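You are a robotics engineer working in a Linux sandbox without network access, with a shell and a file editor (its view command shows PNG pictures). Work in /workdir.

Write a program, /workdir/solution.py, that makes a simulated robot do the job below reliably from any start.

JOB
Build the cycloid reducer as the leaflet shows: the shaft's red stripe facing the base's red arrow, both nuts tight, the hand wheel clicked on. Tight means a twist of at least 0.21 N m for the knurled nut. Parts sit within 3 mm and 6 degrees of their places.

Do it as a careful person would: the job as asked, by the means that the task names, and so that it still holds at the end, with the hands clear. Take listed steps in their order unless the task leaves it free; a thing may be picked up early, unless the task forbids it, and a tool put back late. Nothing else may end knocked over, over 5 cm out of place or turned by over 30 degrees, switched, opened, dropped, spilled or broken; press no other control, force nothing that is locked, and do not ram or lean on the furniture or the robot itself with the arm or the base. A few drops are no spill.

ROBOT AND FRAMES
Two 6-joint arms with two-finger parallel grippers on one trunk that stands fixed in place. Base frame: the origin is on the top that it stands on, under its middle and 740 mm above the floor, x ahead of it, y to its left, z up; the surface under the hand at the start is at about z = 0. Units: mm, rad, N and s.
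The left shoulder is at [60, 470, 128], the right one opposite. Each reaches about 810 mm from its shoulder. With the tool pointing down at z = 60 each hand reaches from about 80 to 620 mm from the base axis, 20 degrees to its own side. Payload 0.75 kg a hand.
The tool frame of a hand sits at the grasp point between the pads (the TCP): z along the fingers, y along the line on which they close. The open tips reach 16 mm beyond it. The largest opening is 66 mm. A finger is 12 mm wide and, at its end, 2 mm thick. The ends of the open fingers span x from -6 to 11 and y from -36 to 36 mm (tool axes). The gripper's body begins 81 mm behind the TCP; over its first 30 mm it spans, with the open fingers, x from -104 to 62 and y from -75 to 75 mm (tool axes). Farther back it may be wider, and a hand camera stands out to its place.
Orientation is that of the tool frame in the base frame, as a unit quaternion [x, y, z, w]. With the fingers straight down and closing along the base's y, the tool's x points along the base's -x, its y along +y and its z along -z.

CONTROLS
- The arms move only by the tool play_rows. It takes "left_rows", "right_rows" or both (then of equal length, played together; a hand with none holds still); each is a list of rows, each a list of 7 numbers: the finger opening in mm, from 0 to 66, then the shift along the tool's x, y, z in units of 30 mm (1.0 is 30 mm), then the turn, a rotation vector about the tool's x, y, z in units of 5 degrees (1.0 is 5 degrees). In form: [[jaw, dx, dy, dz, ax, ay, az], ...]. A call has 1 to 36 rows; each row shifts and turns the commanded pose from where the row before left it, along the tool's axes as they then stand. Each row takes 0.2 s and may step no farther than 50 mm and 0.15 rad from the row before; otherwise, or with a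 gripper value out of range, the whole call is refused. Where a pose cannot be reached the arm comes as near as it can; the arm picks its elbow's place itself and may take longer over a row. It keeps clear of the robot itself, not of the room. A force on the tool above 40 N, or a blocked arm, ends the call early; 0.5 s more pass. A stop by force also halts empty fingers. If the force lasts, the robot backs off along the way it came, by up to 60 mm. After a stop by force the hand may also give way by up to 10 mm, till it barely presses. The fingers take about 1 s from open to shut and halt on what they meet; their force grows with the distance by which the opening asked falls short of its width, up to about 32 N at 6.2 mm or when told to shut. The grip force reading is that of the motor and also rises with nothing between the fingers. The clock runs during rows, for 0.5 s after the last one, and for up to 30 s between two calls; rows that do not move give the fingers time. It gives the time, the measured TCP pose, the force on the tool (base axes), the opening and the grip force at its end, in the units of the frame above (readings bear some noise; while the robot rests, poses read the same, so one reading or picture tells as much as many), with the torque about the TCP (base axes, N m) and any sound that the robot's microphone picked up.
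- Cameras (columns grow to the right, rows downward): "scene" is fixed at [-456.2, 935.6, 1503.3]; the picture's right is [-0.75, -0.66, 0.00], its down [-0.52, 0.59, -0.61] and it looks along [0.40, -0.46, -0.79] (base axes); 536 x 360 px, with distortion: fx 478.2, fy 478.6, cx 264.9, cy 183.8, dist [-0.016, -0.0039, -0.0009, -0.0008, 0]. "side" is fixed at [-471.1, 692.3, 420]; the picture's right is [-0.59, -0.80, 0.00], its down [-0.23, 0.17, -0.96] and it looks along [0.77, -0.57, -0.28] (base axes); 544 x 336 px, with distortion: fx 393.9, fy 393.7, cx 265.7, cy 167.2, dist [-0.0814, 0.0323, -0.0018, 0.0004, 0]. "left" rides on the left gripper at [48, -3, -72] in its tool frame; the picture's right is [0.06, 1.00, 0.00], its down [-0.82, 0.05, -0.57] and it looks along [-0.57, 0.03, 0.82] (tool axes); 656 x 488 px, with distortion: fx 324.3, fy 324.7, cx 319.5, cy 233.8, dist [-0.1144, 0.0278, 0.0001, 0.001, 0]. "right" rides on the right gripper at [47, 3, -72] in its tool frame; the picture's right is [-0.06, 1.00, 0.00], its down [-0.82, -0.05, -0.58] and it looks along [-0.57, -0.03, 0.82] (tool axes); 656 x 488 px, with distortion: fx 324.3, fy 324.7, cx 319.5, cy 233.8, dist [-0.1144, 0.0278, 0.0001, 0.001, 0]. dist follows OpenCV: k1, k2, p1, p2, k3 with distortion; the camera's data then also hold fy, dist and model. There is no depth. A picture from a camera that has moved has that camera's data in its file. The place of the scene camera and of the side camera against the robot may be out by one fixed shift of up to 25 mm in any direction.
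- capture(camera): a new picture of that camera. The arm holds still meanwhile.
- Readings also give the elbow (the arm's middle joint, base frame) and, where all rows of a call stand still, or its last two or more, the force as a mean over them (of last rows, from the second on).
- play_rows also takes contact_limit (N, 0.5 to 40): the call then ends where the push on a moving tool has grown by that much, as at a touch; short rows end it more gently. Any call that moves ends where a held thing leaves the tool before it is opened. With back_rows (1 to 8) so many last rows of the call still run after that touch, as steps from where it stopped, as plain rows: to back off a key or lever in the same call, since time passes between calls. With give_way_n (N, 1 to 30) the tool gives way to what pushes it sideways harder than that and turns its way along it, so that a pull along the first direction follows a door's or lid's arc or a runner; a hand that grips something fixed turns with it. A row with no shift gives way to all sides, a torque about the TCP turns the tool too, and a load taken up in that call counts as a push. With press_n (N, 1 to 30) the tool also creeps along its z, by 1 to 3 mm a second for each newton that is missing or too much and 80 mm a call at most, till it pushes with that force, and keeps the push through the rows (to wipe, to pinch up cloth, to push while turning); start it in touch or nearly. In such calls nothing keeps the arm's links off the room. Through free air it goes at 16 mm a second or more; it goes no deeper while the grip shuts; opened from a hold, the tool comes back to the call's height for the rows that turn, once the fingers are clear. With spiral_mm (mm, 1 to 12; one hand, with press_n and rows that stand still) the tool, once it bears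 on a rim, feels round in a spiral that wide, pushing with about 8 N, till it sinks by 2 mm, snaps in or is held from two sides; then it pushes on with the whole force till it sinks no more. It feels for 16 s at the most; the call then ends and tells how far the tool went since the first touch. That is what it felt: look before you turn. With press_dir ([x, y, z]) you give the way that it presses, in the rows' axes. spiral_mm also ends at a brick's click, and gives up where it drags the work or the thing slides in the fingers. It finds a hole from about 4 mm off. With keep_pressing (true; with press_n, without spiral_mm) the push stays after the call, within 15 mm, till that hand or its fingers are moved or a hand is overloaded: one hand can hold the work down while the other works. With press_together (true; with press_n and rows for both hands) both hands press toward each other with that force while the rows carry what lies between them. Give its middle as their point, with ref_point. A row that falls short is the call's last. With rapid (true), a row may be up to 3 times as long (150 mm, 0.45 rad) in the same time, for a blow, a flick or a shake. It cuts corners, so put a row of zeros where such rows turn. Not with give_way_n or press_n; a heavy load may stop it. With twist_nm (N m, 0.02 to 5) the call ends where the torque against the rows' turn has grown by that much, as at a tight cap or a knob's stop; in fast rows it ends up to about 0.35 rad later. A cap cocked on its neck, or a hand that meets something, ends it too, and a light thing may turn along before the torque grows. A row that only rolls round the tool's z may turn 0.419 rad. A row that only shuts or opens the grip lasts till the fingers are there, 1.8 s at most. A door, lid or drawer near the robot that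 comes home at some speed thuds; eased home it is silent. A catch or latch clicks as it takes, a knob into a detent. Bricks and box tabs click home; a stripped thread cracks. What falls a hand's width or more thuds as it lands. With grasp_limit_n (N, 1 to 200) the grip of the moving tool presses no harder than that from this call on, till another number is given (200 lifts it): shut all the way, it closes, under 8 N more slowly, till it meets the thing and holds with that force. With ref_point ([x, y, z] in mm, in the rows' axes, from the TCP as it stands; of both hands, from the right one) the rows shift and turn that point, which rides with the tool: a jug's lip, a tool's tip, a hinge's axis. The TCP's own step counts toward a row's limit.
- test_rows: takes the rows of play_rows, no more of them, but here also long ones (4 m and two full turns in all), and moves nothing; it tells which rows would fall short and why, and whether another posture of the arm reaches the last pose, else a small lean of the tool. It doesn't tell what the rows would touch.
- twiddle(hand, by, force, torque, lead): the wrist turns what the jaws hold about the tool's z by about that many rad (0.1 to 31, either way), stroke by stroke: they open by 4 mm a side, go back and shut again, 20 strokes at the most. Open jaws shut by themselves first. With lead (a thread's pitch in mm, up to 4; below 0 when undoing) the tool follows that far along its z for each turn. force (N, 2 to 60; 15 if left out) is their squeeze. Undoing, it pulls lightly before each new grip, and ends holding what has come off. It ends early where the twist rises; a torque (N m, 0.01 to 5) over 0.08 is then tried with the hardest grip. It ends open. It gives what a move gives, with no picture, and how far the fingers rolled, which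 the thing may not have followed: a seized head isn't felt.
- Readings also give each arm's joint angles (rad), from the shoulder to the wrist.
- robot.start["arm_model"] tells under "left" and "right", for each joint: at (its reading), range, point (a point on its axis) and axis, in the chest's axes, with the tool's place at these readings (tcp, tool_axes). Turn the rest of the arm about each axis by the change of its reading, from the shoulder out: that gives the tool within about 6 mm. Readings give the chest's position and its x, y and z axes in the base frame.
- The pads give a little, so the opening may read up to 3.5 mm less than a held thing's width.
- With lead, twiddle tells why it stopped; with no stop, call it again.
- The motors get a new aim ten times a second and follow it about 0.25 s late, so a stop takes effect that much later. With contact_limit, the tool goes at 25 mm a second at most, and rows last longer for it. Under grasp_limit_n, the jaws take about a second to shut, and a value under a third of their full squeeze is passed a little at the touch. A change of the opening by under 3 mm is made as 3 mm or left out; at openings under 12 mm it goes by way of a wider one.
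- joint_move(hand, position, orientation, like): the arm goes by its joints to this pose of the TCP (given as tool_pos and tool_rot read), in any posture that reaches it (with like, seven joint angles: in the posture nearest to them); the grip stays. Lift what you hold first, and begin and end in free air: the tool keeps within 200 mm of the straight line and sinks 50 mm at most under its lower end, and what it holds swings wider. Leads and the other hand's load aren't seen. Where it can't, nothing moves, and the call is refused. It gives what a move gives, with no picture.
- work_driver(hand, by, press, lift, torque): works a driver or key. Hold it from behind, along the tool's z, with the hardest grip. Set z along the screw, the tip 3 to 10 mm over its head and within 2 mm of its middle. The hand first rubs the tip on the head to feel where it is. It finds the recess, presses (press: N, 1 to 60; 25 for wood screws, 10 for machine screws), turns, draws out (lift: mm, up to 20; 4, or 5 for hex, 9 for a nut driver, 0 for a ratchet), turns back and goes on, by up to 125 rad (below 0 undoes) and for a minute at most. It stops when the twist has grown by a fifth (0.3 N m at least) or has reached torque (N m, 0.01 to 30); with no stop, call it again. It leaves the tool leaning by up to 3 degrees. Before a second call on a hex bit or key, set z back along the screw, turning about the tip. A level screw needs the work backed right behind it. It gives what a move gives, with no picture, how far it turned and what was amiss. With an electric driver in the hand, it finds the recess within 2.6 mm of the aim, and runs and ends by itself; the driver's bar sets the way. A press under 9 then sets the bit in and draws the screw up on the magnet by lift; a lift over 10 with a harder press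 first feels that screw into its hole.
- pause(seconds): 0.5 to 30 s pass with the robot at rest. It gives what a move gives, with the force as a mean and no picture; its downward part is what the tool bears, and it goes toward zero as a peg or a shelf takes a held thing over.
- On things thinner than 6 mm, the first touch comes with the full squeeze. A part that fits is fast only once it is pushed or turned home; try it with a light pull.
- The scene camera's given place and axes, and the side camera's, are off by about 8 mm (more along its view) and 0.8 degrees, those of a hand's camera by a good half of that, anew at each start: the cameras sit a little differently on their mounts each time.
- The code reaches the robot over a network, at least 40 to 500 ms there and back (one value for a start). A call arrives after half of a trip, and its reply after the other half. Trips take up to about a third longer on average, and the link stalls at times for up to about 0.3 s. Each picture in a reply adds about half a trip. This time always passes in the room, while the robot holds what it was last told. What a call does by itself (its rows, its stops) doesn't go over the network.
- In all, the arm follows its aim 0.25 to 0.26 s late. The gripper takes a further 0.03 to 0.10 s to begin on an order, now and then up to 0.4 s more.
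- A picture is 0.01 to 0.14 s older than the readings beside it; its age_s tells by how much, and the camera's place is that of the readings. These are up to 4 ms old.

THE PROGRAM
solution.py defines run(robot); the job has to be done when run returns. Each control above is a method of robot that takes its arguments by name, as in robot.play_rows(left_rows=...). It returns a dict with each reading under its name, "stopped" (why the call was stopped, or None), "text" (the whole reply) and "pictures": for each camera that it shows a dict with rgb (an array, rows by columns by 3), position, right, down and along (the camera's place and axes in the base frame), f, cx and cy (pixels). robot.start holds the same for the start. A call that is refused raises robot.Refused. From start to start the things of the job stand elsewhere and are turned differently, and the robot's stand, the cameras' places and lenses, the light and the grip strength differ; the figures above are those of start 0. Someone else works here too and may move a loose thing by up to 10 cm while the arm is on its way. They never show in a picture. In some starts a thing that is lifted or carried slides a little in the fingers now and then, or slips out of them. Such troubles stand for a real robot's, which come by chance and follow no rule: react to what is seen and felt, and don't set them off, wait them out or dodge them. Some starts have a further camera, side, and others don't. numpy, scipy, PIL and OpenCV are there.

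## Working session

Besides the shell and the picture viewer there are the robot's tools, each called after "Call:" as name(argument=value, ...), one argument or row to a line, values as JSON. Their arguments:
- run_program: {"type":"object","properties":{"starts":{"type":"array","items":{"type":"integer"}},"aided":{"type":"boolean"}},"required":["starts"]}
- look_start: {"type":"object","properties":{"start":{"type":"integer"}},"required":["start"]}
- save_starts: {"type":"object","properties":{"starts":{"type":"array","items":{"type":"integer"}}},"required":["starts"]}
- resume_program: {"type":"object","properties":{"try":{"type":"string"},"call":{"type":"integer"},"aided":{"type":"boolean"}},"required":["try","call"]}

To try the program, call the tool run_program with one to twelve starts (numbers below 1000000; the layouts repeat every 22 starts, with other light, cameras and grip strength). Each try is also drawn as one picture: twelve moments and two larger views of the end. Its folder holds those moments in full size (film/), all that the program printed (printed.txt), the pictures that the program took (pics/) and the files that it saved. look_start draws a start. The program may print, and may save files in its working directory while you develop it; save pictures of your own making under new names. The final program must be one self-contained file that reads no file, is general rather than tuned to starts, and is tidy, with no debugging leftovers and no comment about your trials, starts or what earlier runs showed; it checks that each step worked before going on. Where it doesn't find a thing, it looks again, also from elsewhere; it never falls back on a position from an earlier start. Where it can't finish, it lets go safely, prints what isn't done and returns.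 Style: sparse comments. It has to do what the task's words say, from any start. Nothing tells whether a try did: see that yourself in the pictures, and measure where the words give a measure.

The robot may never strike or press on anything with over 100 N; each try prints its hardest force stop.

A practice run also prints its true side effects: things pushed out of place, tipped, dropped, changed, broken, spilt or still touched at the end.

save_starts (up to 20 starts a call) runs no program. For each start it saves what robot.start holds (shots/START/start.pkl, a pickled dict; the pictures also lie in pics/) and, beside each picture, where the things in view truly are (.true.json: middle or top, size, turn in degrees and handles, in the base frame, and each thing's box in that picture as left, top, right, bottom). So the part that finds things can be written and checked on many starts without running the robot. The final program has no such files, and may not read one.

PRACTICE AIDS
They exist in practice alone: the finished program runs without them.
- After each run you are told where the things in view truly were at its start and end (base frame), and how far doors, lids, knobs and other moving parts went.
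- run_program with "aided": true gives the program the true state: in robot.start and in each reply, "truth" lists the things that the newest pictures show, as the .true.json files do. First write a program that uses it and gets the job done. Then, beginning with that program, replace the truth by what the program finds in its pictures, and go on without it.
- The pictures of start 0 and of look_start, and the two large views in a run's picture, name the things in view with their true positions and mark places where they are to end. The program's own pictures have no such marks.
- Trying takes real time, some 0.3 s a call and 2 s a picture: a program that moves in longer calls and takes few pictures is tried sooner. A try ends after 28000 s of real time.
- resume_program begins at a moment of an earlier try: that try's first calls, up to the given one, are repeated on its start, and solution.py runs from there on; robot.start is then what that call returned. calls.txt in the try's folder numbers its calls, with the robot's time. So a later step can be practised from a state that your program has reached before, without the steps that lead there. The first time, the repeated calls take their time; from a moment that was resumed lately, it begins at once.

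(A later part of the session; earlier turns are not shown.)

```bash
cd /workdir; sed -n 1760,2060p solution.py
```

```text
        """Fits the part and lets go; False if it is in place but could not be made fast."""
        self.line_up(seat)
        for gate in seat.gates:
            self.lower(gate, seat.z)
        return {NUT: self.screw_on, WHEEL: self.click_on}.get(self.kind, self.put_in)(seat)


# ---------------------------------------------------------------- the job

class Job(Cell):
    def __init__(self, robot):
        super().__init__(robot)
        self.steps, self.hold, self.undone = seats(), None, []
        self.mishaps = (Trouble, robot.Refused, ValueError)

    def close_on(self, arm, goal, kind, over, width=None):
        width, above = width or kind.width, shifted(goal, z=over + 6)
        arm.glide(above, 12, min(OPEN, width + 14))
        arm.settle(above, within=2.5, height=5, tries=2)
        if not arm.glide(goal):
            raise Trouble(f"the fingers were stopped on their way to the {kind.name}")
        arm.settle(goal)
        arm.grip(0)
        if not width - 5 < arm.gap < width + 2:
            arm.release(min(OPEN, width + 14), over + 10)
            raise Trouble(f"the {kind.name} was missed")

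    def find_again(self, part, view):
        """Updates a part's pose from a near picture; False if it isn't there."""
        kind = part.kind
        spots = [] if part.astray else spot_parts(view, [kind], part.at)
        upright = max((s.merit for s in spots), default=0) > 0.62
        spots += [] if upright else self.strays(view, kind, part)
        spot = max((s for s in spots if norm(s.at - part.at) < 22), key=lambda s: s.merit, default=None)
        if spot is None:
            return False
        spread = (3, 3, 1.2, 0, 0, 5 if kind.symmetry else 0)
        standing = levelled(spot.pose, kind.level * (spot.pose[2, 3] > 6))
        part.pose = spot.pose if spot.astray else view.fit(kind.shape, standing, spread, (4, 3, 2, 2)).pose
        return True

    def confirm(self, part, views):
        if not any(self.find_again(part, view) for view in views):
            self.loose.remove(part)
            self.refuted.append(part.at)
            if part.tried:
                self.lose(part.kind, part.at)
            raise Trouble(f"the {part.kind.name} is not where it was")

    def take(self, part, arm, grasp, over):
        along, width = gripped(part.kind, part.pose, grasp)
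        self.close_on(arm, grasp, part.kind, over, width)
        held = inv(arm.pose) @ part.pose
        held[1, 3] -= apply(held, (0, 0, along))[1]
        self.loose.remove(part)
        if part.kind is BAR and part.pose[2, 3] > 6 and all(p.kind is not REST for p in self.loose):
            self.loose.append(Part(REST, levelled(part.pose)))
        self.hold = Hold(self, arm, part, held)

    def pick(self, part, move):
        """Takes a part; False if it stands so differently that the move has to be planned anew."""
        arm, kind, planned, checked = move.arm, part.kind, part.pose, part.checked
        part.tried.append((arm, downward(move.yaw, move.tilt)))
        above = shifted(grasp_pose(kind, part.pose[:3, 3], move.yaw, move.tilt), z=kind.height - kind.grip + 30)
        out_of_sight = (kind.height + 30) * math.sin(move.tilt) + min(kind.radius, 46) - 32
        further = shifted(above, *polar(-max(0, out_of_sight), move.yaw))
        self.travel(arm, further if pose_cost(arm, further, hand_points(OPEN), self.obstacles(), 0) < 20 else above, OPEN)
        self.confirm(part, [self.look(arm)])
        part.checked = True
        turned = wrap(heading(part.pose) - heading(planned), 2 * math.pi / kind.symmetry) if kind.symmetry else 0
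        if part.astray or not checked and (norm(part.at - planned[:2, 3]) > 8 or abs(turned) > 0.3):
            part.tried.pop()
            return False
        self.take(part, arm, grasp_pose(kind, part.pose[:3, 3], move.yaw + turned * (kind is BAR), move.tilt), kind.height - kind.grip)
        return True

    def make_room(self, stray):
        """Moves a part that stands close by a fallen one out of the way; False if there is none to move."""
        gaps = {part: clearance(apply(stray.pose, stray.kind.hull), part.columns())
                for part in self.loose if part.kind.width and not part.astray}
        for part in sorted(gaps, key=gaps.get):
            if gaps[part] < 25:
                arm = self.nearer_arm(part.at)
                place = self.roomy_places(arm, part, part.at)[0]
                move = Planner(self).direct(part, place, 20, TILTS, 2 * (part.kind is BAR), [arm])
                if move.cost < NEVER:
                    if self.pick(part, move):
                        self.set_down(place)
                    return True
        return False

    def plan_rescue(self, part, arms):
        part.tried.append((None, None))
        arm, grasp, *rest = Planner(self).rescue(part, arms)
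        part.tried[-1] = (arm, grasp[:3, :3])
        return arm, grasp, *rest

    def rescue(self, part):
        """Takes a part that has fallen and puts it on a free place of the table."""
        if part.tried and part.tried[-1][0] is None and self.make_room(part):
            return
        rolls = np.roll((0, 1.3, -1.3), -len(part.tried))
        self.confirm(part, (self.look_at(self.nearer_arm(part.at), part.at, 150, roll) for roll in rolls))
        if part.astray:
            arm, grasp, *_ = self.plan_rescue(part, self.arms)
            self.travel(arm, shifted(grasp, z=45), OPEN)
            self.find_again(part, self.look(arm))
            part.tried.pop()
            arm, grasp, part.pose, place, rest = self.plan_rescue(part, [arm])
            if norm(rotvec(grasp[:3, :3].T @ arm.pose[:3, :3])) > 0.4:
                self.travel(arm, shifted(grasp, z=45))
            self.take(part, arm, grasp, 25)
            self.hold.rest = rest
            self.set_down(place)

    def set_down(self, place=None):
        """Puts the held part on the table: at the place, or on a free one near the hand."""
        hold, arm, planned = self.hold, self.hold.arm, place is not None
        symmetry = 2 * (hold.kind is BAR or planned and hold.rest[2, 2] < 0.9)
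        if not planned:
            places = self.roomy_places(arm, Part(hold.kind, levelled(hold.pose)), hold.pose[:2, 3])[9 * hold.set_downs::4][:3]
            place = min(places, key=lambda p: max(10, hold.best_turn(p, 20, symmetry)[1]))
        hold.set_downs += 1
        goal = place @ frame(R=rz(hold.best_turn(place, 20, symmetry)[0])) @ hold.rest
        self.travel(arm, shifted(goal @ inv(hold.held), z=14), load=hold.load)
        if hold.gone():
            raise Trouble(f"the {hold.kind.name} slipped out of the fingers")
        if hold.span == hold.kind.width:
            hold.sight_part(self.look(arm))
        arm.glide(shifted(goal @ inv(hold.held), z=1), 3)
        arm.press(2, 5)
        self.loose.append(Part(hold.kind, shifted(goal, *(hold.pose - goal)[:2, 3])))
        self.loose[-1].tried = [] if planned else hold.part.tried
        hold.release(12)
        self.hold = None

    def shaft_error(self, arm):
        """From a picture: the angle by which the stripe is off the arrow, and where the shaft's foot is."""
        view = self.look(arm)
        base = view.search(self.shape, self.base, (3, 3, 2, 1, 1, 1), nearby(4), 0.55, (8, 5, 3, 2, 2))
        seat = base.pose @ self.steps[1][0].pose
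        fit = view.search(SHAFT_END, seat, (1.5, 1.5, 1, 0, 0, 30), nearby(1.5), 0.8, (8, 5, 3, 2, 2))
        if fit.score < 0.8:
            fits = [view.fit(SHAFT_END, fit.pose @ frame(R=rz(a)), (1.5, 1.5, 1, 0, 0, 20), (5, 3, 2, 2)) for a in YAWS]
            fit = max(fits, key=lambda f: f.score)
        error = wrap(heading(fit.pose) - heading(seat))
        if base.score < 0.35 or fit.score < 0.6 or fit.count < 30:
            return None, None
        return error, fit.pose[:3, 3]

    def view_shaft(self):
        arm = self.nearer_arm(self.base[:2, 3])
        for roll in (0, 1.5, -1.5):
            yaw = azimuth(self.base[:2, 3] - arm.shoulder[:2]) + roll
            self.travel(arm, frame((*self.base[:2, 3], SHAFT_TOP + 42), downward(yaw)), OPEN)
            error, foot = self.shaft_error(arm)
            if error is not None:
                return arm, error, foot
            self.find_base_again(arm)
        raise Trouble("the shaft's pointer can't be seen")

    def true_shaft(self, within):
        """Turns the shaft by its end till the stripe faces the arrow."""
        for _ in range(6):
            arm, error, foot = self.view_shaft()
            if abs(error) < math.radians(within):
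                return
            foot, hull, obstacles = foot + (0, 0, 13), hand_points(26), self.obstacles()

            def cost(yaw, tilt, turn):
                return 20 * abs(tilt) + 30 * abs(turn + error) + max(
                    pose_cost(arm, grasp_pose(SHAFT, foot, yaw + t * turn, tilt), hull, obstacles, 25) for t in (0, 0.25, 0.5, 0.75, 1))

            yaw, tilt, turn = min(itertools.product(YAWS, TILTS[:5], {-error, np.clip(-error, -1, 1)}), key=lambda c: cost(*c))
            if cost(yaw, tilt, turn) >= NEVER:
                raise Trouble("the shaft's end is out of reach")
            self.travel(arm, shifted(grasp_pose(SHAFT, foot, yaw, tilt), z=35), OPEN)
            again = self.shaft_error(arm)[1]
            foot = foot if again is None else again + (0, 0, 13)
            self.close_on(arm, grasp_pose(SHAFT, foot, yaw, tilt), SHAFT, 13)
            about = frame(-foot) @ arm.pose
            poses = [frame(foot, rz(a)) @ about for a in np.linspace(0, turn, 3 + int(abs(turn) / 0.1))[1:]]
            arm.follow(poses)
            arm.settle(poses[-1], within=3, height=3, yaw=0.7, tries=2)
            arm.release(24, 25)
        raise Trouble("the shaft's stripe does not stay at the arrow")

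    def choose(self, free):
        """The next part, its seat and the move; with a place on the table if it must be set down on its way."""
        planner = Planner(self)
        parts = [part for part in self.loose if part.kind is free[0].kind]
        moves = [[planner.to_seat(part, seat) for seat in free] for part in parts]
        costs = np.array([[min(move.cost, RELAY) for move in row] for row in moves])
        i, j = min(zip(*linear_sum_assignment(costs)), key=lambda pair: costs[pair])
        part, seat, move = parts[i], free[j], moves[i][j]
        if move.cost > RELAY:
            cost, detour, goal = planner.relay(part, seat)
            if cost + 10 < move.cost:
                return part, seat, detour, goal
        if move.cost >= NEVER:
            self.fixed[:, 2] -= 2.5  # the next try gets by with less margin
            raise Trouble(f"there is no way to bring the {part.kind.name} to its place")
        return part, seat, move, None

    def step(self, free):
        """Brings one part to one of the free seats, or at least nearer to it."""
        kind = free[0].kind
        for part in self.seek(kind):
            if part.astray:
                return self.rescue(part)
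        if kind is WHEEL:
            self.true_shaft(2.5)
        elif kind is ROLLER and len(free) == kind.count or kind is DISC:
            self.true_shaft(4)
        part, seat, move, stop = self.choose(free)
        if not self.pick(part, move):
            return
        if stop is not None:
            return self.set_down(stop)
        if not self.hold.install(seat):
            self.undone.append(f"the {kind.name} is in its place but could not be made fast")
        self.fitted(seat)

    def fitted(self, seat):
        self.hold = None
        self.built.append(seat)
        self.shape = self.shape.plus(seat.kind.shape, seat.pose)

    def free_hands(self):
        """After a mishap: what is still held goes back on the table."""
        hold = self.hold
        if hold is None:
            return
        if hold.gone():
            self.lose(hold.kind, hold.pose[:2, 3])
            self.hold = None
            pose = hold.landed()
            if pose is None:
                return
            if (inv(hold.base) @ pose)[2, 3] < hold.seat.z + 2 and hold.kind not in (NUT, WHEEL):
                return self.fitted(hold.seat)
            self.close_on(hold.arm, pose @ inv(hold.held), hold.kind, 25)
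            self.hold = hold
        if hold.seated is not None and norm(hold.foot()[:2]) < 15:
            hold.back_out(SHAFT_TOP + 8)
        self.set_down()

    def open_seats(self):
        """The seats that the current step of the leaflet still has to fill."""
        return next(filter(None, ([seat for seat in step if seat not in self.built] for step in self.steps)), [])

    def assemble(self):
        mishaps, done = [], 0
        while self.open_seats():
            try:
                if not self.surveyed:
                    self.survey()
                elif self.hold:
                    self.free_hands()
                else:
                    self.step(self.open_seats())
                mishaps.append(None)
            except self.mishaps as trouble:
                mishaps.append(str(trouble))
                if mishaps.count(str(trouble)) > 5:
                    raise
                print(f"Trying again: {trouble}.")
            if len(self.built) > done:
                mishaps, done = [], len(self.built)
            elif len(mishaps) > 30:
                raise Trouble(f"the {self.open_seats()[0].kind.name} could not be brought to its place")

    def withdraw(self):
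        """Sets down what is held and takes both hands clear."""
        for action in (self.free_hands, *(lambda arm=arm: self.park(arm) for arm in self.arms)):
            for _ in range(3):
                try:
                    action()
                    break
                except self.mishaps as trouble:
                    print(f"While withdrawing: {trouble}.")


def run(robot):
    job = Job(robot)
    try:
        job.assemble()
    except job.mishaps as trouble:
        left = [step[0].kind.name for step in job.steps if any(seat not in job.built for seat in step)]
        job.undone += [str(trouble), f"not fitted: {', '.join(left)}"]
    job.withdraw()
    print(f"Not finished: {'; '.join(job.undone)}." if job.undone else "The reducer is built: nuts tight, wheel clicked on.")
```

Call:
run_program(
  starts=[198,199,200,201,202,203,204,205,206,207,208,209],
)

```text
start 198: the program ran to its end; ended at 1093 s after 501 calls; force stops 0; side effects: none; picture: runs/031_start198/film.png
truly, at the start (base frame, mm): reducer base middle [245.0, 75.0, 44.0], turned -87.0 degrees; ball bearing middle [317.0, 386.0, 9.0], turned 80.0 degrees; cam shaft middle [56.0, 114.0, 44.0], turned -124.0 degrees; brass roller middle [139.0, -97.0, 9.0], turned 129.0 degrees; brass roller middle [316.0, -300.0, 9.0], turned 64.0 degrees; brass roller middle [378.0, 63.0, 9.0], turned 167.0 degrees; brass roller middle [368.0, 4.0, 9.0], turned 36.0 degrees; brass roller middle [396.0, -192.0, 9.0], turned -10.0 degrees; brass roller middle [300.0, -362.0, 9.0], turned 3.0 degrees; brass roller middle [258.0, -61.0, 9.0], turned -60.0 degrees; brass roller middle [75.0, -175.0, 9.0], turned -21.0 degrees; cam bush middle [125.0, 282.0, 12.0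], turned -38.0 degrees; lobed disc middle [319.0, 482.0, 12.0], turned -30.0 degrees; spacer tube middle [82.0, 200.0, 24.0], turned -163.0 degrees; spacer tube middle [401.0, 583.0, 24.0], turned 25.0 degrees; bridge bar middle [340.0, -160.0, 17.0], turned -90.0 degrees
truly, at the end (base frame, mm): reducer base middle [245.0, 75.0, 44.0], turned -87.0 degrees; ball bearing middle [252.0, 75.0, 23.0], turned 33.0 degrees; cam shaft middle [249.0, 75.0, 60.0], turned -86.0 degrees; brass roller middle [285.0, 112.0, 41.0], turned 143.0 degrees; brass roller middle [201.0, 72.0, 41.0], turned -107.0 degrees; brass roller middle [301.0, 78.0, 41.0], turned 165.0 degrees; brass roller middle [249.0, 125.0, 41.0], turned -101.0 degrees; brass roller middle [289.0, 41.0, 41.0], turned -133.0 degrees; brass roller middle [218.0, 38.0, 41.0], turned 48.0 degrees; brass roller middle [214.0, 109.0, 41.0], turned 163.0 degrees; cam bush middle [249.0, 75.0, 47.0], turned -41.0 degrees; lobed disc middle [251.0, 74.0, 47.0], turned -86.0 degrees; spacer tube middle [256.0, -5.0, 38.0], turned -148.0 degrees; spacer tube middle [247.0, 155.0, 38.0], turned -44.0 degrees; bridge bar middle [252.0, 75.0, 67.0], turned -87.0 degrees; flanged guide middle [252.0, 75.0, 73.0], turned 105.0 degrees
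Trying again: the roller is not where it was.
A nut is tightened to 0.38 N m.
A nut is tightened to 0.39 N m.
The reducer is built: nuts tight, wheel clicked on.

start 199: the program ran to its end; ended at 1260 s after 562 calls; force stops 0; side effects: none; picture: runs/031_start199/film.png
truly, at the start (base frame, mm): reducer base middle [354.0, -163.0, 44.0], turned -176.0 degrees; ball bearing middle [199.0, -38.0, 9.0], turned 109.0 degrees; cam shaft middle [147.0, 33.0, 44.0], turned 1.0 degrees; brass roller middle [484.0, -353.0, 9.0], turned -132.0 degrees; brass roller middle [429.0, -307.0, 9.0], turned 102.0 degrees; brass roller middle [74.0, -194.0, 9.0], turned 99.0 degrees; brass roller middle [176.0, -631.0, 9.0], turned -54.0 degrees; brass roller middle [191.0, -361.0, 9.0], turned 102.0 degrees; brass roller middle [134.0, -260.0, 9.0], turned -76.0 degrees; brass roller middle [279.0, -573.0, 9.0], turned -4.0 degrees; brass roller middle [237.0, -371.0, 9.0], turned 21.0 degrees; cam bush middle [146.0, 324.0, 12.0], turned -69.0 degrees; lobed disc middle [373.0, 175.0, 12.0], turned 144.0 degrees; spacer tube middle [250.0, 238.0, 24.0], turned -118.0 degrees; spacer tube middle [162.0, 233.0, 24.0], turned -69.0 degrees; bridge bar middle [340.0, -360.0, 17.0], turned -90.0 degrees
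truly, at the end (base frame, mm): reducer base middle [354.0, -163.0, 44.0], turned -176.0 degrees; ball bearing middle [354.0, -170.0, 23.0], turned 80.0 degrees; cam shaft middle [354.0, -167.0, 60.0], turned -177.0 degrees; brass roller middle [392.0, -202.0, 41.0], turned -143.0 degrees; brass roller middle [351.0, -119.0, 41.0], turned 123.0 degrees; brass roller middle [404.0, -166.0, 41.0], turned 24.0 degrees; brass roller middle [304.0, -172.0, 41.0], turned 37.0 degrees; brass roller middle [358.0, -219.0, 41.0], turned -92.0 degrees; brass roller middle [388.0, -132.0, 41.0], turned 69.0 degrees; brass roller middle [321.0, -207.0, 41.0], turned 34.0 degrees; cam bush middle [353.0, -167.0, 47.0], turned -122.0 degrees; lobed disc middle [352.0, -167.0, 47.0], turned 81.0 degrees; spacer tube middle [434.0, -165.0, 38.0], turned 173.0 degrees; spacer tube middle [275.0, -174.0, 38.0], turned -116.0 degrees; bridge bar middle [354.0, -170.0, 67.0], turned -176.0 degrees; flanged guide middle [354.0, -170.0, 73.0], turned 174.0 degrees
A nut is tightened to 0.35 N m.
A nut is tightened to 0.36 N m.
The reducer is built: nuts tight, wheel clicked on.

start 200: the program ran to its end; ended at 1393 s after 546 calls; force stops 0; side effects: none; picture: runs/031_start200/film.png
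truly, at the start (base frame, mm): reducer base middle [292.0, -16.0, 44.0], turned -80.0 degrees; ball bearing middle [57.0, -116.0, 9.0], turned 142.0 degrees; cam shaft middle [422.0, 157.0, 44.0], turned -94.0 degrees; brass roller middle [147.0, 112.0, 9.0], turned 55.0 degrees; brass roller middle [331.0, -509.0, 9.0], turned 89.0 degrees; brass roller middle [425.0, -106.0, 9.0], turned 46.0 degrees; brass roller middle [21.0, -312.0, 9.0], turned -33.0 degrees; brass roller middle [186.0, 167.0, 9.0], turned 68.0 degrees; brass roller middle [166.0, -81.0, 9.0], turned -162.0 degrees; brass roller middle [117.0, -212.0, 9.0], turned -115.0 degrees; brass roller middle [434.0, -266.0, 9.0], turned 133.0 degrees; cam bush middle [91.0, 66.0, 12.0], turned 124.0 degrees; lobed disc middle [268.0, 337.0, 12.0], turned -100.0 degrees; spacer tube middle [135.0, -136.0, 24.0], turned 104.0 degrees; spacer tube middle [486.0, 373.0, 24.0], turned 127.0 degrees; bridge bar middle [335.0, -260.0, 17.0], turned -91.0 degrees
truly, at the end (base frame, mm): reducer base middle [291.0, -17.0, 44.0], turned -80.0 degrees; ball bearing middle [297.0, -16.0, 23.0], turned 121.0 degrees; cam shaft middle [294.0, -17.0, 60.0], turned -83.0 degrees; brass roller middle [289.0, 34.0, 41.0], turned 77.0 degrees; brass roller middle [305.0, -65.0, 41.0], turned 163.0 degrees; brass roller middle [247.0, -24.0, 41.0], turned 46.0 degrees; brass roller middle [268.0, -56.0, 41.0], turned -73.0 degrees; brass roller middle [326.0, 25.0, 41.0], turned 40.0 degrees; brass roller middle [256.0, 14.0, 41.0], turned -135.0 degrees; brass roller middle [338.0, -45.0, 41.0], turned -176.0 degrees; brass roller middle [346.0, -7.0, 41.0], turned -113.0 degrees; cam bush middle [295.0, -17.0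, 47.0], turned 98.0 degrees; lobed disc middle [296.0, -18.0, 47.0], turned -138.0 degrees; spacer tube middle [310.0, -95.0, 38.0], turned 82.0 degrees; spacer tube middle [284.0, 63.0, 38.0], turned 78.0 degrees; bridge bar middle [297.0, -16.0, 67.0], turned -81.0 degrees
Trying again: the bearing is not where it was.
Trying again: the right arm was stopped on its way: stopped in row 5 (right hand): the held thing left the tool; the commanded pose is now the measured one.
A nut is tightened to 0.37 N m.
A nut is tightened to 0.36 N m.
The reducer is built: nuts tight, wheel clicked on.

start 201: the program ran to its end; ended at 1218 s after 502 calls; force stops 0; side effects: none; picture: runs/031_start201/film.png
truly, at the start (base frame, mm): reducer base middle [253.0, 28.0, 44.0], turned 18.0 degrees; ball bearing middle [80.0, 316.0, 9.0], turned -43.0 degrees; cam shaft middle [135.0, 175.0, 44.0], turned -113.0 degrees; brass roller middle [357.0, -322.0, 9.0], turned -82.0 degrees; brass roller middle [105.0, -207.0, 9.0], turned 35.0 degrees; brass roller middle [51.0, -256.0, 9.0], turned 22.0 degrees; brass roller middle [190.0, -444.0, 9.0], turned -139.0 degrees; brass roller middle [223.0, -379.0, 9.0], turned -170.0 degrees; brass roller middle [193.0, -114.0, 9.0], turned -90.0 degrees; brass roller middle [228.0, -254.0, 9.0], turned 145.0 degrees; brass roller middle [343.0, -142.0, 9.0], turned 100.0 degrees; cam bush middle [-9.0, 90.0, 12.0], turned -46.0 degrees; lobed disc middle [390.0, 254.0, 12.0], turned -100.0 degrees; spacer tube middle [107.0, -108.0, 24.0], turned -27.0 degrees; spacer tube middle [290.0, 309.0, 24.0], turned 54.0 degrees; bridge bar middle [290.0, -210.0, 17.0], turned -90.0 degrees
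truly, at the end (base frame, mm): reducer base middle [253.0, 28.0, 44.0], turned 18.0 degrees; ball bearing middle [251.0, 33.0, 23.0], turned -19.0 degrees; cam shaft middle [252.0, 30.0, 60.0], turned 18.0 degrees; brass roller middle [228.0, -11.0, 41.0], turned -40.0 degrees; brass roller middle [207.0, 56.0, 41.0], turned -98.0 degrees; brass roller middle [204.0, 18.0, 41.0], turned -20.0 degrees; brass roller middle [235.0, 81.0, 41.0], turned 40.0 degrees; brass roller middle [267.0, -15.0, 41.0], turned -127.0 degrees; brass roller middle [274.0, 78.0, 41.0], turned -76.0 degrees; brass roller middle [299.0, 49.0, 41.0], turned -47.0 degrees; brass roller middle [296.0, 10.0, 41.0], turned 74.0 degrees; lobed disc middle [253.0, 29.0, 47.0], turned -137.0 degrees; spacer tube middle [175.0, 9.0, 38.0], turned -52.0 degrees; spacer tube middle [327.0, 58.0, 38.0], turned 22.0 degrees; bridge bar middle [251.0, 33.0, 67.0], turned 18.0 degrees; flanged guide middle [251.0, 33.0, 73.0], turned 65.0 degrees
Trying again: the left arm was stopped on its way: stopped in row 5 (left hand): the held thing left the tool; the commanded pose is now the measured one.
A nut is tightened to 0.35 N m.
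A nut is tightened to 0.35 N m.
The reducer is built: nuts tight, wheel clicked on.

start 202: the program ran to its end; ended at 1242 s after 504 calls; force stops 0; side effects: none; picture: runs/031_start202/film.png
truly, at the start (base frame, mm): reducer base middle [250.0, -145.0, 44.0], turned 180.0 degrees; ball bearing middle [398.0, -46.0, 9.0], turned -139.0 degrees; cam shaft middle [440.0, 145.0, 44.0], turned 169.0 degrees; brass roller middle [394.0, -231.0, 9.0], turned -164.0 degrees; brass roller middle [498.0, -435.0, 9.0], turned 6.0 degrees; brass roller middle [104.0, -169.0, 9.0], turned 52.0 degrees; brass roller middle [230.0, -303.0, 9.0], turned -168.0 degrees; brass roller middle [342.0, -13.0, 9.0], turned -75.0 degrees; brass roller middle [175.0, -363.0, 9.0], turned -118.0 degrees; brass roller middle [112.0, -229.0, 9.0], turned -77.0 degrees; brass roller middle [267.0, -350.0, 9.0], turned 29.0 degrees; cam bush middle [393.0, -100.0, 12.0], turned -12.0 degrees; lobed disc middle [39.0, 231.0, 12.0], turned 74.0 degrees; spacer tube middle [284.0, 261.0, 24.0], turned 7.0 degrees; spacer tube middle [274.0, 103.0, 24.0], turned 134.0 degrees; bridge bar middle [340.0, -360.0, 17.0], turned -90.0 degrees
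truly, at the end (base frame, mm): reducer base middle [250.0, -145.0, 44.0], turned 180.0 degrees; ball bearing middle [250.0, -152.0, 23.0], turned -123.0 degrees; cam shaft middle [250.0, -149.0, 60.0], turned -178.0 degrees; brass roller middle [250.0, -101.0, 41.0], turned -134.0 degrees; brass roller middle [285.0, -116.0, 41.0], turned 61.0 degrees; brass roller middle [200.0, -151.0, 41.0], turned -11.0 degrees; brass roller middle [300.0, -151.0, 41.0], turned 156.0 degrees; brass roller middle [214.0, -187.0, 41.0], turned -76.0 degrees; brass roller middle [215.0, -116.0, 41.0], turned -97.0 degrees; brass roller middle [250.0, -201.0, 41.0], turned -98.0 degrees; brass roller middle [285.0, -187.0, 41.0], turned 4.0 degrees; cam bush middle [250.0, -149.0, 47.0], turned 4.0 degrees; lobed disc middle [250.0, -150.0, 47.0], turned -179.0 degrees; spacer tube middle [330.0, -152.0, 38.0], turned -30.0 degrees; spacer tube middle [170.0, -151.0, 38.0], turned 128.0 degrees; bridge bar middle [251.0, -152.0, 67.0], turned 180.0 degrees
Trying again: the disc is not where it was.
A nut is tightened to 0.40 N m.
A nut is tightened to 0.37 N m.
The reducer is built: nuts tight, wheel clicked on.

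start 203: the program ran to its end; ended at 1331 s after 511 calls; force stops 1, the hardest at 40 N; side effects: none; picture: runs/031_start203/film.png
truly, at the start (base frame, mm): reducer base middle [232.0, -76.0, 44.0], turned 95.0 degrees; ball bearing middle [62.0, 299.0, 9.0], turned -86.0 degrees; cam shaft middle [372.0, 168.0, 44.0], turned -73.0 degrees; brass roller middle [390.0, -224.0, 9.0], turned 174.0 degrees; brass roller middle [281.0, 124.0, 9.0], turned 165.0 degrees; brass roller middle [192.0, -223.0, 9.0], turned -65.0 degrees; brass roller middle [273.0, -383.0, 9.0], turned 149.0 degrees; brass roller middle [419.0, -110.0, 9.0], turned 83.0 degrees; brass roller middle [154.0, -326.0, 9.0], turned -67.0 degrees; brass roller middle [187.0, -415.0, 9.0], turned 51.0 degrees; brass roller middle [273.0, -279.0, 9.0], turned -158.0 degrees; cam bush middle [254.0, 65.0, 12.0], turned -178.0 degrees; lobed disc middle [80.0, 174.0, 12.0], turned -156.0 degrees; spacer tube middle [398.0, -75.0, 24.0], turned -4.0 degrees; spacer tube middle [448.0, 413.0, 24.0], turned -180.0 degrees; bridge bar middle [340.0, -310.0, 17.0], turned -90.0 degrees
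truly, at the end (base frame, mm): reducer base middle [231.0, -77.0, 44.0], turned 95.0 degrees; ball bearing middle [225.0, -77.0, 23.0], turned 168.0 degrees; cam shaft middle [228.0, -77.0, 60.0], turned 94.0 degrees; brass roller middle [193.0, -116.0, 41.0], turned -145.0 degrees; brass roller middle [221.0, -27.0, 41.0], turned 161.0 degrees; brass roller middle [276.0, -73.0, 41.0], turned -83.0 degrees; brass roller middle [175.0, -81.0, 41.0], turned 178.0 degrees; brass roller middle [187.0, -45.0, 41.0], turned 68.0 degrees; brass roller middle [229.0, -127.0, 41.0], turned -89.0 degrees; brass roller middle [264.0, -110.0, 41.0], turned 143.0 degrees; brass roller middle [258.0, -39.0, 41.0], turned -131.0 degrees; cam bush middle [228.0, -77.0, 47.0], turned -40.0 degrees; lobed disc middle [228.0, -78.0, 47.0], turned -162.0 degrees; spacer tube middle [232.0, -157.0, 38.0], turned 12.0 degrees; spacer tube middle [219.0, 2.0, 38.0], turned 120.0 degrees; bridge bar middle [225.0, -78.0, 67.0], turned -85.0 degrees
A nut is tightened to 0.37 N m.
A nut is tightened to 0.38 N m.
The reducer is built: nuts tight, wheel clicked on.

start 204: the program ran to its end; ended at 1251 s after 517 calls; force stops 0; side effects: none; picture: runs/031_start204/film.png
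truly, at the start (base frame, mm): reducer base middle [280.0, -76.0, 44.0], turned 112.0 degrees; ball bearing middle [127.0, 241.0, 9.0], turned -26.0 degrees; cam shaft middle [91.0, -43.0, 44.0], turned -166.0 degrees; brass roller middle [423.0, -415.0, 9.0], turned -155.0 degrees; brass roller middle [110.0, -203.0, 9.0], turned 122.0 degrees; brass roller middle [189.0, -440.0, 9.0], turned -40.0 degrees; brass roller middle [295.0, -581.0, 9.0], turned 166.0 degrees; brass roller middle [452.0, -186.0, 9.0], turned 63.0 degrees; brass roller middle [286.0, -221.0, 9.0], turned -88.0 degrees; brass roller middle [487.0, -159.0, 9.0], turned -95.0 degrees; brass roller middle [236.0, -253.0, 9.0], turned 156.0 degrees; cam bush middle [470.0, -108.0, 12.0], turned 73.0 degrees; lobed disc middle [149.0, 131.0, 12.0], turned -179.0 degrees; spacer tube middle [399.0, 175.0, 24.0], turned -115.0 degrees; spacer tube middle [201.0, 217.0, 24.0], turned 166.0 degrees; bridge bar middle [340.0, -360.0, 17.0], turned -90.0 degrees
truly, at the end (base frame, mm): reducer base middle [279.0, -77.0, 44.0], turned 111.0 degrees; ball bearing middle [273.0, -79.0, 23.0], turned -23.0 degrees; cam shaft middle [276.0, -78.0, 60.0], turned 113.0 degrees; brass roller middle [320.0, -60.0, 41.0], turned 103.0 degrees; brass roller middle [320.0, -99.0, 41.0], turned 3.0 degrees; brass roller middle [294.0, -33.0, 41.0], turned -101.0 degrees; brass roller middle [227.0, -97.0, 41.0], turned 90.0 degrees; brass roller middle [292.0, -126.0, 41.0], turned -51.0 degrees; brass roller middle [228.0, -59.0, 41.0], turned -32.0 degrees; brass roller middle [253.0, -125.0, 41.0], turned 170.0 degrees; cam bush middle [276.0, -77.0, 47.0], turned 88.0 degrees; lobed disc middle [276.0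, -78.0, 47.0], turned 162.0 degrees; spacer tube middle [244.0, -4.0, 38.0], turned -147.0 degrees; spacer tube middle [303.0, -153.0, 38.0], turned 138.0 degrees; bridge bar middle [274.0, -79.0, 67.0], turned -69.0 degrees; flanged guide middle [273.0, -79.0, 73.0], turned -112.0 degrees
A nut is tightened to 0.37 N m.
A nut is tightened to 0.36 N m.
The reducer is built: nuts tight, wheel clicked on.

start 205: the program ran to its end; ended at 1226 s after 528 calls; force stops 0; side effects: none; picture: runs/031_start205/film.png
truly, at the start (base frame, mm): reducer base middle [276.0, -126.0, 44.0], turned -80.0 degrees; ball bearing middle [196.0, 97.0, 9.0], turned 173.0 degrees; cam shaft middle [444.0, 141.0, 44.0], turned 139.0 degrees; brass roller middle [87.0, -140.0, 9.0], turned 137.0 degrees; brass roller middle [278.0, 17.0, 9.0], turned -72.0 degrees; brass roller middle [423.0, -325.0, 9.0], turned 150.0 degrees; brass roller middle [411.0, -382.0, 9.0], turned -12.0 degrees; brass roller middle [272.0, -290.0, 9.0], turned -97.0 degrees; brass roller middle [142.0, -186.0, 9.0], turned 143.0 degrees; brass roller middle [182.0, -516.0, 9.0], turned 73.0 degrees; brass roller middle [319.0, -517.0, 9.0], turned -112.0 degrees; cam bush middle [112.0, 121.0, 12.0], turned 141.0 degrees; lobed disc middle [371.0, 331.0, 12.0], turned 77.0 degrees; spacer tube middle [440.0, -118.0, 24.0], turned 133.0 degrees; spacer tube middle [197.0, 202.0, 24.0], turned -17.0 degrees; bridge bar middle [340.0, -360.0, 17.0], turned -90.0 degrees
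truly, at the end (base frame, mm): reducer base middle [275.0, -126.0, 44.0], turned -80.0 degrees; ball bearing middle [281.0, -125.0, 23.0], turned 159.0 degrees; cam shaft middle [278.0, -125.0, 60.0], turned -79.0 degrees; brass roller middle [310.0, -84.0, 41.0], turned 105.0 degrees; brass roller middle [231.0, -134.0, 41.0], turned -77.0 degrees; brass roller middle [240.0, -96.0, 41.0], turned -137.0 degrees; brass roller middle [252.0, -166.0, 41.0], turned 33.0 degrees; brass roller middle [330.0, -117.0, 41.0], turned 123.0 degrees; brass roller middle [322.0, -153.0, 41.0], turned 67.0 degrees; brass roller middle [272.0, -76.0, 41.0], turned -19.0 degrees; cam bush middle [278.0, -125.0, 47.0], turned 112.0 degrees; lobed disc middle [278.0, -124.0, 47.0], turned 21.0 degrees; spacer tube middle [295.0, -204.0, 38.0], turned 147.0 degrees; spacer tube middle [267.0, -46.0, 38.0], turned -26.0 degrees; bridge bar middle [281.0, -125.0, 67.0], turned -80.0 degrees; flanged guide middle [281.0, -125.0, 73.0], turned 70.0 degrees
A nut is tightened to 0.36 N m.
A nut is tightened to 0.36 N m.
The reducer is built: nuts tight, wheel clicked on.

start 206: the program ran to its end; ended at 1296 s after 470 calls; force stops 0; side effects: none; picture: runs/031_start206/film.png
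truly, at the start (base frame, mm): reducer base middle [179.0, 25.0, 44.0], turned -90.0 degrees; ball bearing middle [346.0, 49.0, 9.0], turned -28.0 degrees; cam shaft middle [361.0, 118.0, 44.0], turned 70.0 degrees; brass roller middle [64.0, -77.0, 9.0], turned -128.0 degrees; brass roller middle [132.0, -207.0, 9.0], turned -129.0 degrees; brass roller middle [324.0, -13.0, 9.0], turned -60.0 degrees; brass roller middle [407.0, -141.0, 9.0], turned 12.0 degrees; brass roller middle [123.0, -250.0, 9.0], turned -80.0 degrees; brass roller middle [186.0, -269.0, 9.0], turned -120.0 degrees; brass roller middle [361.0, -292.0, 9.0], turned 86.0 degrees; brass roller middle [233.0, -156.0, 9.0], turned -92.0 degrees; cam bush middle [129.0, 259.0, 12.0], turned 57.0 degrees; lobed disc middle [237.0, 369.0, 12.0], turned 9.0 degrees; spacer tube middle [190.0, 166.0, 24.0], turned -60.0 degrees; spacer tube middle [-44.0, 144.0, 24.0], turned 135.0 degrees; bridge bar middle [290.0, -210.0, 17.0], turned -90.0 degrees
truly, at the end (base frame, mm): reducer base middle [179.0, 25.0, 44.0], turned -90.0 degrees; ball bearing middle [185.0, 24.0, 23.0], turned -43.0 degrees; cam shaft middle [182.0, 25.0, 60.0], turned -91.0 degrees; brass roller middle [185.0, 74.0, 41.0], turned -116.0 degrees; brass roller middle [185.0, -25.0, 41.0], turned -128.0 degrees; brass roller middle [220.0, 60.0, 41.0], turned -99.0 degrees; brass roller middle [150.0, -11.0, 41.0], turned 46.0 degrees; brass roller middle [220.0, -11.0, 41.0], turned -54.0 degrees; brass roller middle [150.0, 60.0, 41.0], turned -92.0 degrees; brass roller middle [135.0, 24.0, 41.0], turned 91.0 degrees; brass roller middle [235.0, 25.0, 41.0], turned -101.0 degrees; lobed disc middle [183.0, 25.0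, 47.0], turned -39.0 degrees; spacer tube middle [185.0, 104.0, 38.0], turned -59.0 degrees; spacer tube middle [185.0, -56.0, 38.0], turned 176.0 degrees; bridge bar middle [185.0, 25.0, 67.0], turned -90.0 degrees; flanged guide middle [185.0, 25.0, 73.0], turned -22.0 degrees
A nut is tightened to 0.39 N m.
A nut is tightened to 0.43 N m.
The reducer is built: nuts tight, wheel clicked on.

start 207: the program ran to its end; ended at 1247 s after 509 calls; force stops 1, the hardest at 40 N; side effects: none; picture: runs/031_start207/film.png
truly, at the start (base frame, mm): reducer base middle [270.0, 97.0, 44.0], turned -94.0 degrees; ball bearing middle [68.0, 319.0, 9.0], turned -166.0 degrees; cam shaft middle [300.0, 312.0, 44.0], turned -71.0 degrees; brass roller middle [167.0, 174.0, 9.0], turned 4.0 degrees; brass roller middle [259.0, -105.0, 9.0], turned 144.0 degrees; brass roller middle [103.0, -1.0, 9.0], turned 149.0 degrees; brass roller middle [426.0, 52.0, 9.0], turned 162.0 degrees; brass roller middle [79.0, -354.0, 9.0], turned -173.0 degrees; brass roller middle [68.0, -139.0, 9.0], turned 172.0 degrees; brass roller middle [153.0, -260.0, 9.0], turned 77.0 degrees; brass roller middle [132.0, -208.0, 9.0], turned -108.0 degrees; cam bush middle [152.0, -69.0, 12.0], turned 166.0 degrees; lobed disc middle [410.0, 446.0, 12.0], turned -179.0 degrees; spacer tube middle [123.0, 235.0, 24.0], turned 49.0 degrees; spacer tube middle [205.0, 342.0, 24.0], turned -156.0 degrees; bridge bar middle [340.0, -160.0, 17.0], turned -90.0 degrees
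truly, at the end (base frame, mm): reducer base middle [270.0, 97.0, 44.0], turned -93.0 degrees; ball bearing middle [276.0, 97.0, 23.0], turned -175.0 degrees; cam shaft middle [273.0, 97.0, 60.0], turned -92.0 degrees; brass roller middle [243.0, 134.0, 41.0], turned 19.0 degrees; brass roller middle [239.0, 63.0, 41.0], turned 154.0 degrees; brass roller middle [279.0, 146.0, 41.0], turned 126.0 degrees; brass roller middle [326.0, 94.0, 41.0], turned 18.0 degrees; brass roller middle [313.0, 130.0, 41.0], turned 166.0 degrees; brass roller middle [309.0, 59.0, 41.0], turned 152.0 degrees; brass roller middle [273.0, 47.0, 41.0], turned 67.0 degrees; brass roller middle [226.0, 100.0, 41.0], turned 45.0 degrees; cam bush middle [273.0, 97.0, 47.0], turned -178.0 degrees; lobed disc middle [272.0, 96.0, 47.0], turned 113.0 degrees; spacer tube middle [281.0, 176.0, 38.0], turned 71.0 degrees; spacer tube middle [271.0, 17.0, 38.0], turned -173.0 degrees; bridge bar middle [276.0, 97.0, 67.0], turned -93.0 degrees
Trying again: the roller is not where it was.
A nut is tightened to 0.35 N m.
A nut is tightened to 0.38 N m.
The reducer is built: nuts tight, wheel clicked on.

start 208: the program ran to its end; ended at 1233 s after 490 calls; force stops 0; side effects: none; picture: runs/031_start208/film.png
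truly, at the start (base frame, mm): reducer base middle [290.0, 86.0, 44.0], turned -80.0 degrees; ball bearing middle [157.0, 300.0, 9.0], turned 122.0 degrees; cam shaft middle [267.0, 283.0, 44.0], turned 2.0 degrees; brass roller middle [434.0, 78.0, 9.0], turned 100.0 degrees; brass roller middle [141.0, -268.0, 9.0], turned 112.0 degrees; brass roller middle [67.0, 26.0, 9.0], turned 130.0 degrees; brass roller middle [287.0, -371.0, 9.0], turned -46.0 degrees; brass roller middle [133.0, 91.0, 9.0], turned 39.0 degrees; brass roller middle [74.0, -260.0, 9.0], turned -144.0 degrees; brass roller middle [173.0, 39.0, 9.0], turned -103.0 degrees; brass roller middle [423.0, -94.0, 9.0], turned 149.0 degrees; cam bush middle [293.0, 451.0, 12.0], turned -22.0 degrees; lobed disc middle [517.0, 288.0, 12.0], turned -42.0 degrees; spacer tube middle [68.0, 327.0, 24.0], turned 171.0 degrees; spacer tube middle [297.0, 509.0, 24.0], turned -126.0 degrees; bridge bar middle [340.0, -160.0, 17.0], turned -90.0 degrees
truly, at the end (base frame, mm): reducer base middle [290.0, 86.0, 44.0], turned -80.0 degrees; cam shaft middle [293.0, 86.0, 60.0], turned -82.0 degrees; brass roller middle [287.0, 136.0, 41.0], turned 90.0 degrees; brass roller middle [305.0, 37.0, 41.0], turned 128.0 degrees; brass roller middle [345.0, 95.0, 41.0], turned 77.0 degrees; brass roller middle [337.0, 58.0, 41.0], turned -151.0 degrees; brass roller middle [325.0, 127.0, 41.0], turned 23.0 degrees; brass roller middle [246.0, 78.0, 41.0], turned -164.0 degrees; brass roller middle [255.0, 116.0, 41.0], turned -88.0 degrees; brass roller middle [267.0, 45.0, 41.0], turned 30.0 degrees; cam bush middle [293.0, 86.0, 47.0], turned -37.0 degrees; lobed disc middle [292.0, 84.0, 47.0], turned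 125.0 degrees; spacer tube middle [310.0, 8.0, 38.0], turned 99.0 degrees; spacer tube middle [282.0, 166.0, 38.0], turned 164.0 degrees; bridge bar middle [296.0, 87.0, 67.0], turned 100.0 degrees; flanged guide middle [296.0, 87.0, 73.0], turned 9.0 degrees
Trying again: the disc is not where it was.
A nut is tightened to 0.40 N m.
A nut is tightened to 0.36 N m.
The reducer is built: nuts tight, wheel clicked on.

start 209: the program ran to its end; ended at 1580 s after 593 calls; force stops 0; side effects: none; picture: runs/031_start209/film.png
truly, at the start (base frame, mm): reducer base middle [303.0, 91.0, 44.0], turned -77.0 degrees; ball bearing middle [253.0, 326.0, 9.0], turned -39.0 degrees; cam shaft middle [375.0, 335.0, 44.0], turned -175.0 degrees; brass roller middle [162.0, 46.0, 9.0], turned 107.0 degrees; brass roller middle [448.0, 39.0, 9.0], turned 93.0 degrees; brass roller middle [71.0, -245.0, 9.0], turned 21.0 degrees; brass roller middle [285.0, -278.0, 9.0], turned 73.0 degrees; brass roller middle [187.0, -175.0, 9.0], turned 59.0 degrees; brass roller middle [24.0, -101.0, 9.0], turned 126.0 degrees; brass roller middle [435.0, 6.0, 9.0], turned 119.0 degrees; brass roller middle [232.0, -240.0, 9.0], turned -95.0 degrees; cam bush middle [449.0, 99.0, 12.0], turned -135.0 degrees; lobed disc middle [521.0, 317.0, 12.0], turned -126.0 degrees; spacer tube middle [174.0, 161.0, 24.0], turned 168.0 degrees; spacer tube middle [294.0, 455.0, 24.0], turned 41.0 degrees; bridge bar middle [340.0, -160.0, 17.0], turned -90.0 degrees
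truly, at the end (base frame, mm): reducer base middle [302.0, 91.0, 44.0], turned -77.0 degrees; ball bearing middle [308.0, 92.0, 23.0], turned -67.0 degrees; cam shaft middle [305.0, 91.0, 60.0], turned -79.0 degrees; brass roller middle [357.0, 103.0, 41.0], turned 145.0 degrees; brass roller middle [335.0, 134.0, 41.0], turned 120.0 degrees; brass roller middle [319.0, 44.0, 41.0], turned 44.0 degrees; brass roller middle [281.0, 49.0, 41.0], turned 104.0 degrees; brass roller middle [351.0, 65.0, 41.0], turned -118.0 degrees; brass roller middle [297.0, 141.0, 41.0], turned 170.0 degrees; brass roller middle [266.0, 119.0, 41.0], turned 108.0 degrees; brass roller middle [259.0, 81.0, 41.0], turned -70.0 degrees; cam bush middle [305.0, 91.0, 47.0], turned -130.0 degrees; lobed disc middle [305.0, 89.0, 47.0], turned 178.0 degrees; spacer tube middle [290.0, 170.0, 38.0], turned -159.0 degrees; spacer tube middle [326.0, 14.0, 38.0], turned 120.0 degrees; bridge bar middle [308.0, 92.0, 67.0], turned 103.0 degrees
Trying again: the roller is not where it was.
Trying again: the right arm was stopped on its way: stopped in row 5 (right hand): the held thing left the tool; the commanded pose is now the measured one.
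A nut is tightened to 0.40 N m.
Trying again: the fingers were stopped on their way to the nut.
A nut is tightened to 0.37 N m.
The reducer is built: nuts tight, wheel clicked on.
```

```bash
cd /workdir; ls runs/031_start200 runs/031_start200/film; ls runs/031_start200/pics | wc -l; head -c 1500 runs/031_start200/printed.txt; ls runs | wc -l
```

```text
runs/031_start200:
calls.txt
film
film.png
pics
printed.txt
solution.py

runs/031_start200/film:
00_0s.png
01_43s.png
02_85s.png
03_144s.png
04_220s.png
05_326s.png
06_457s.png
07_630s.png
08_870s.png
09_1017s.png
10_1195s.png
11_1393s.png
250
Trying again: the bearing is not where it was.
Trying again: the right arm was stopped on its way: stopped in row 5 (right hand): the held thing left the tool; the commanded pose is now the measured one.
A nut is tightened to 0.37 N m.
A nut is tightened to 0.36 N m.
The reducer is built: nuts tight, wheel clicked on.
134
```

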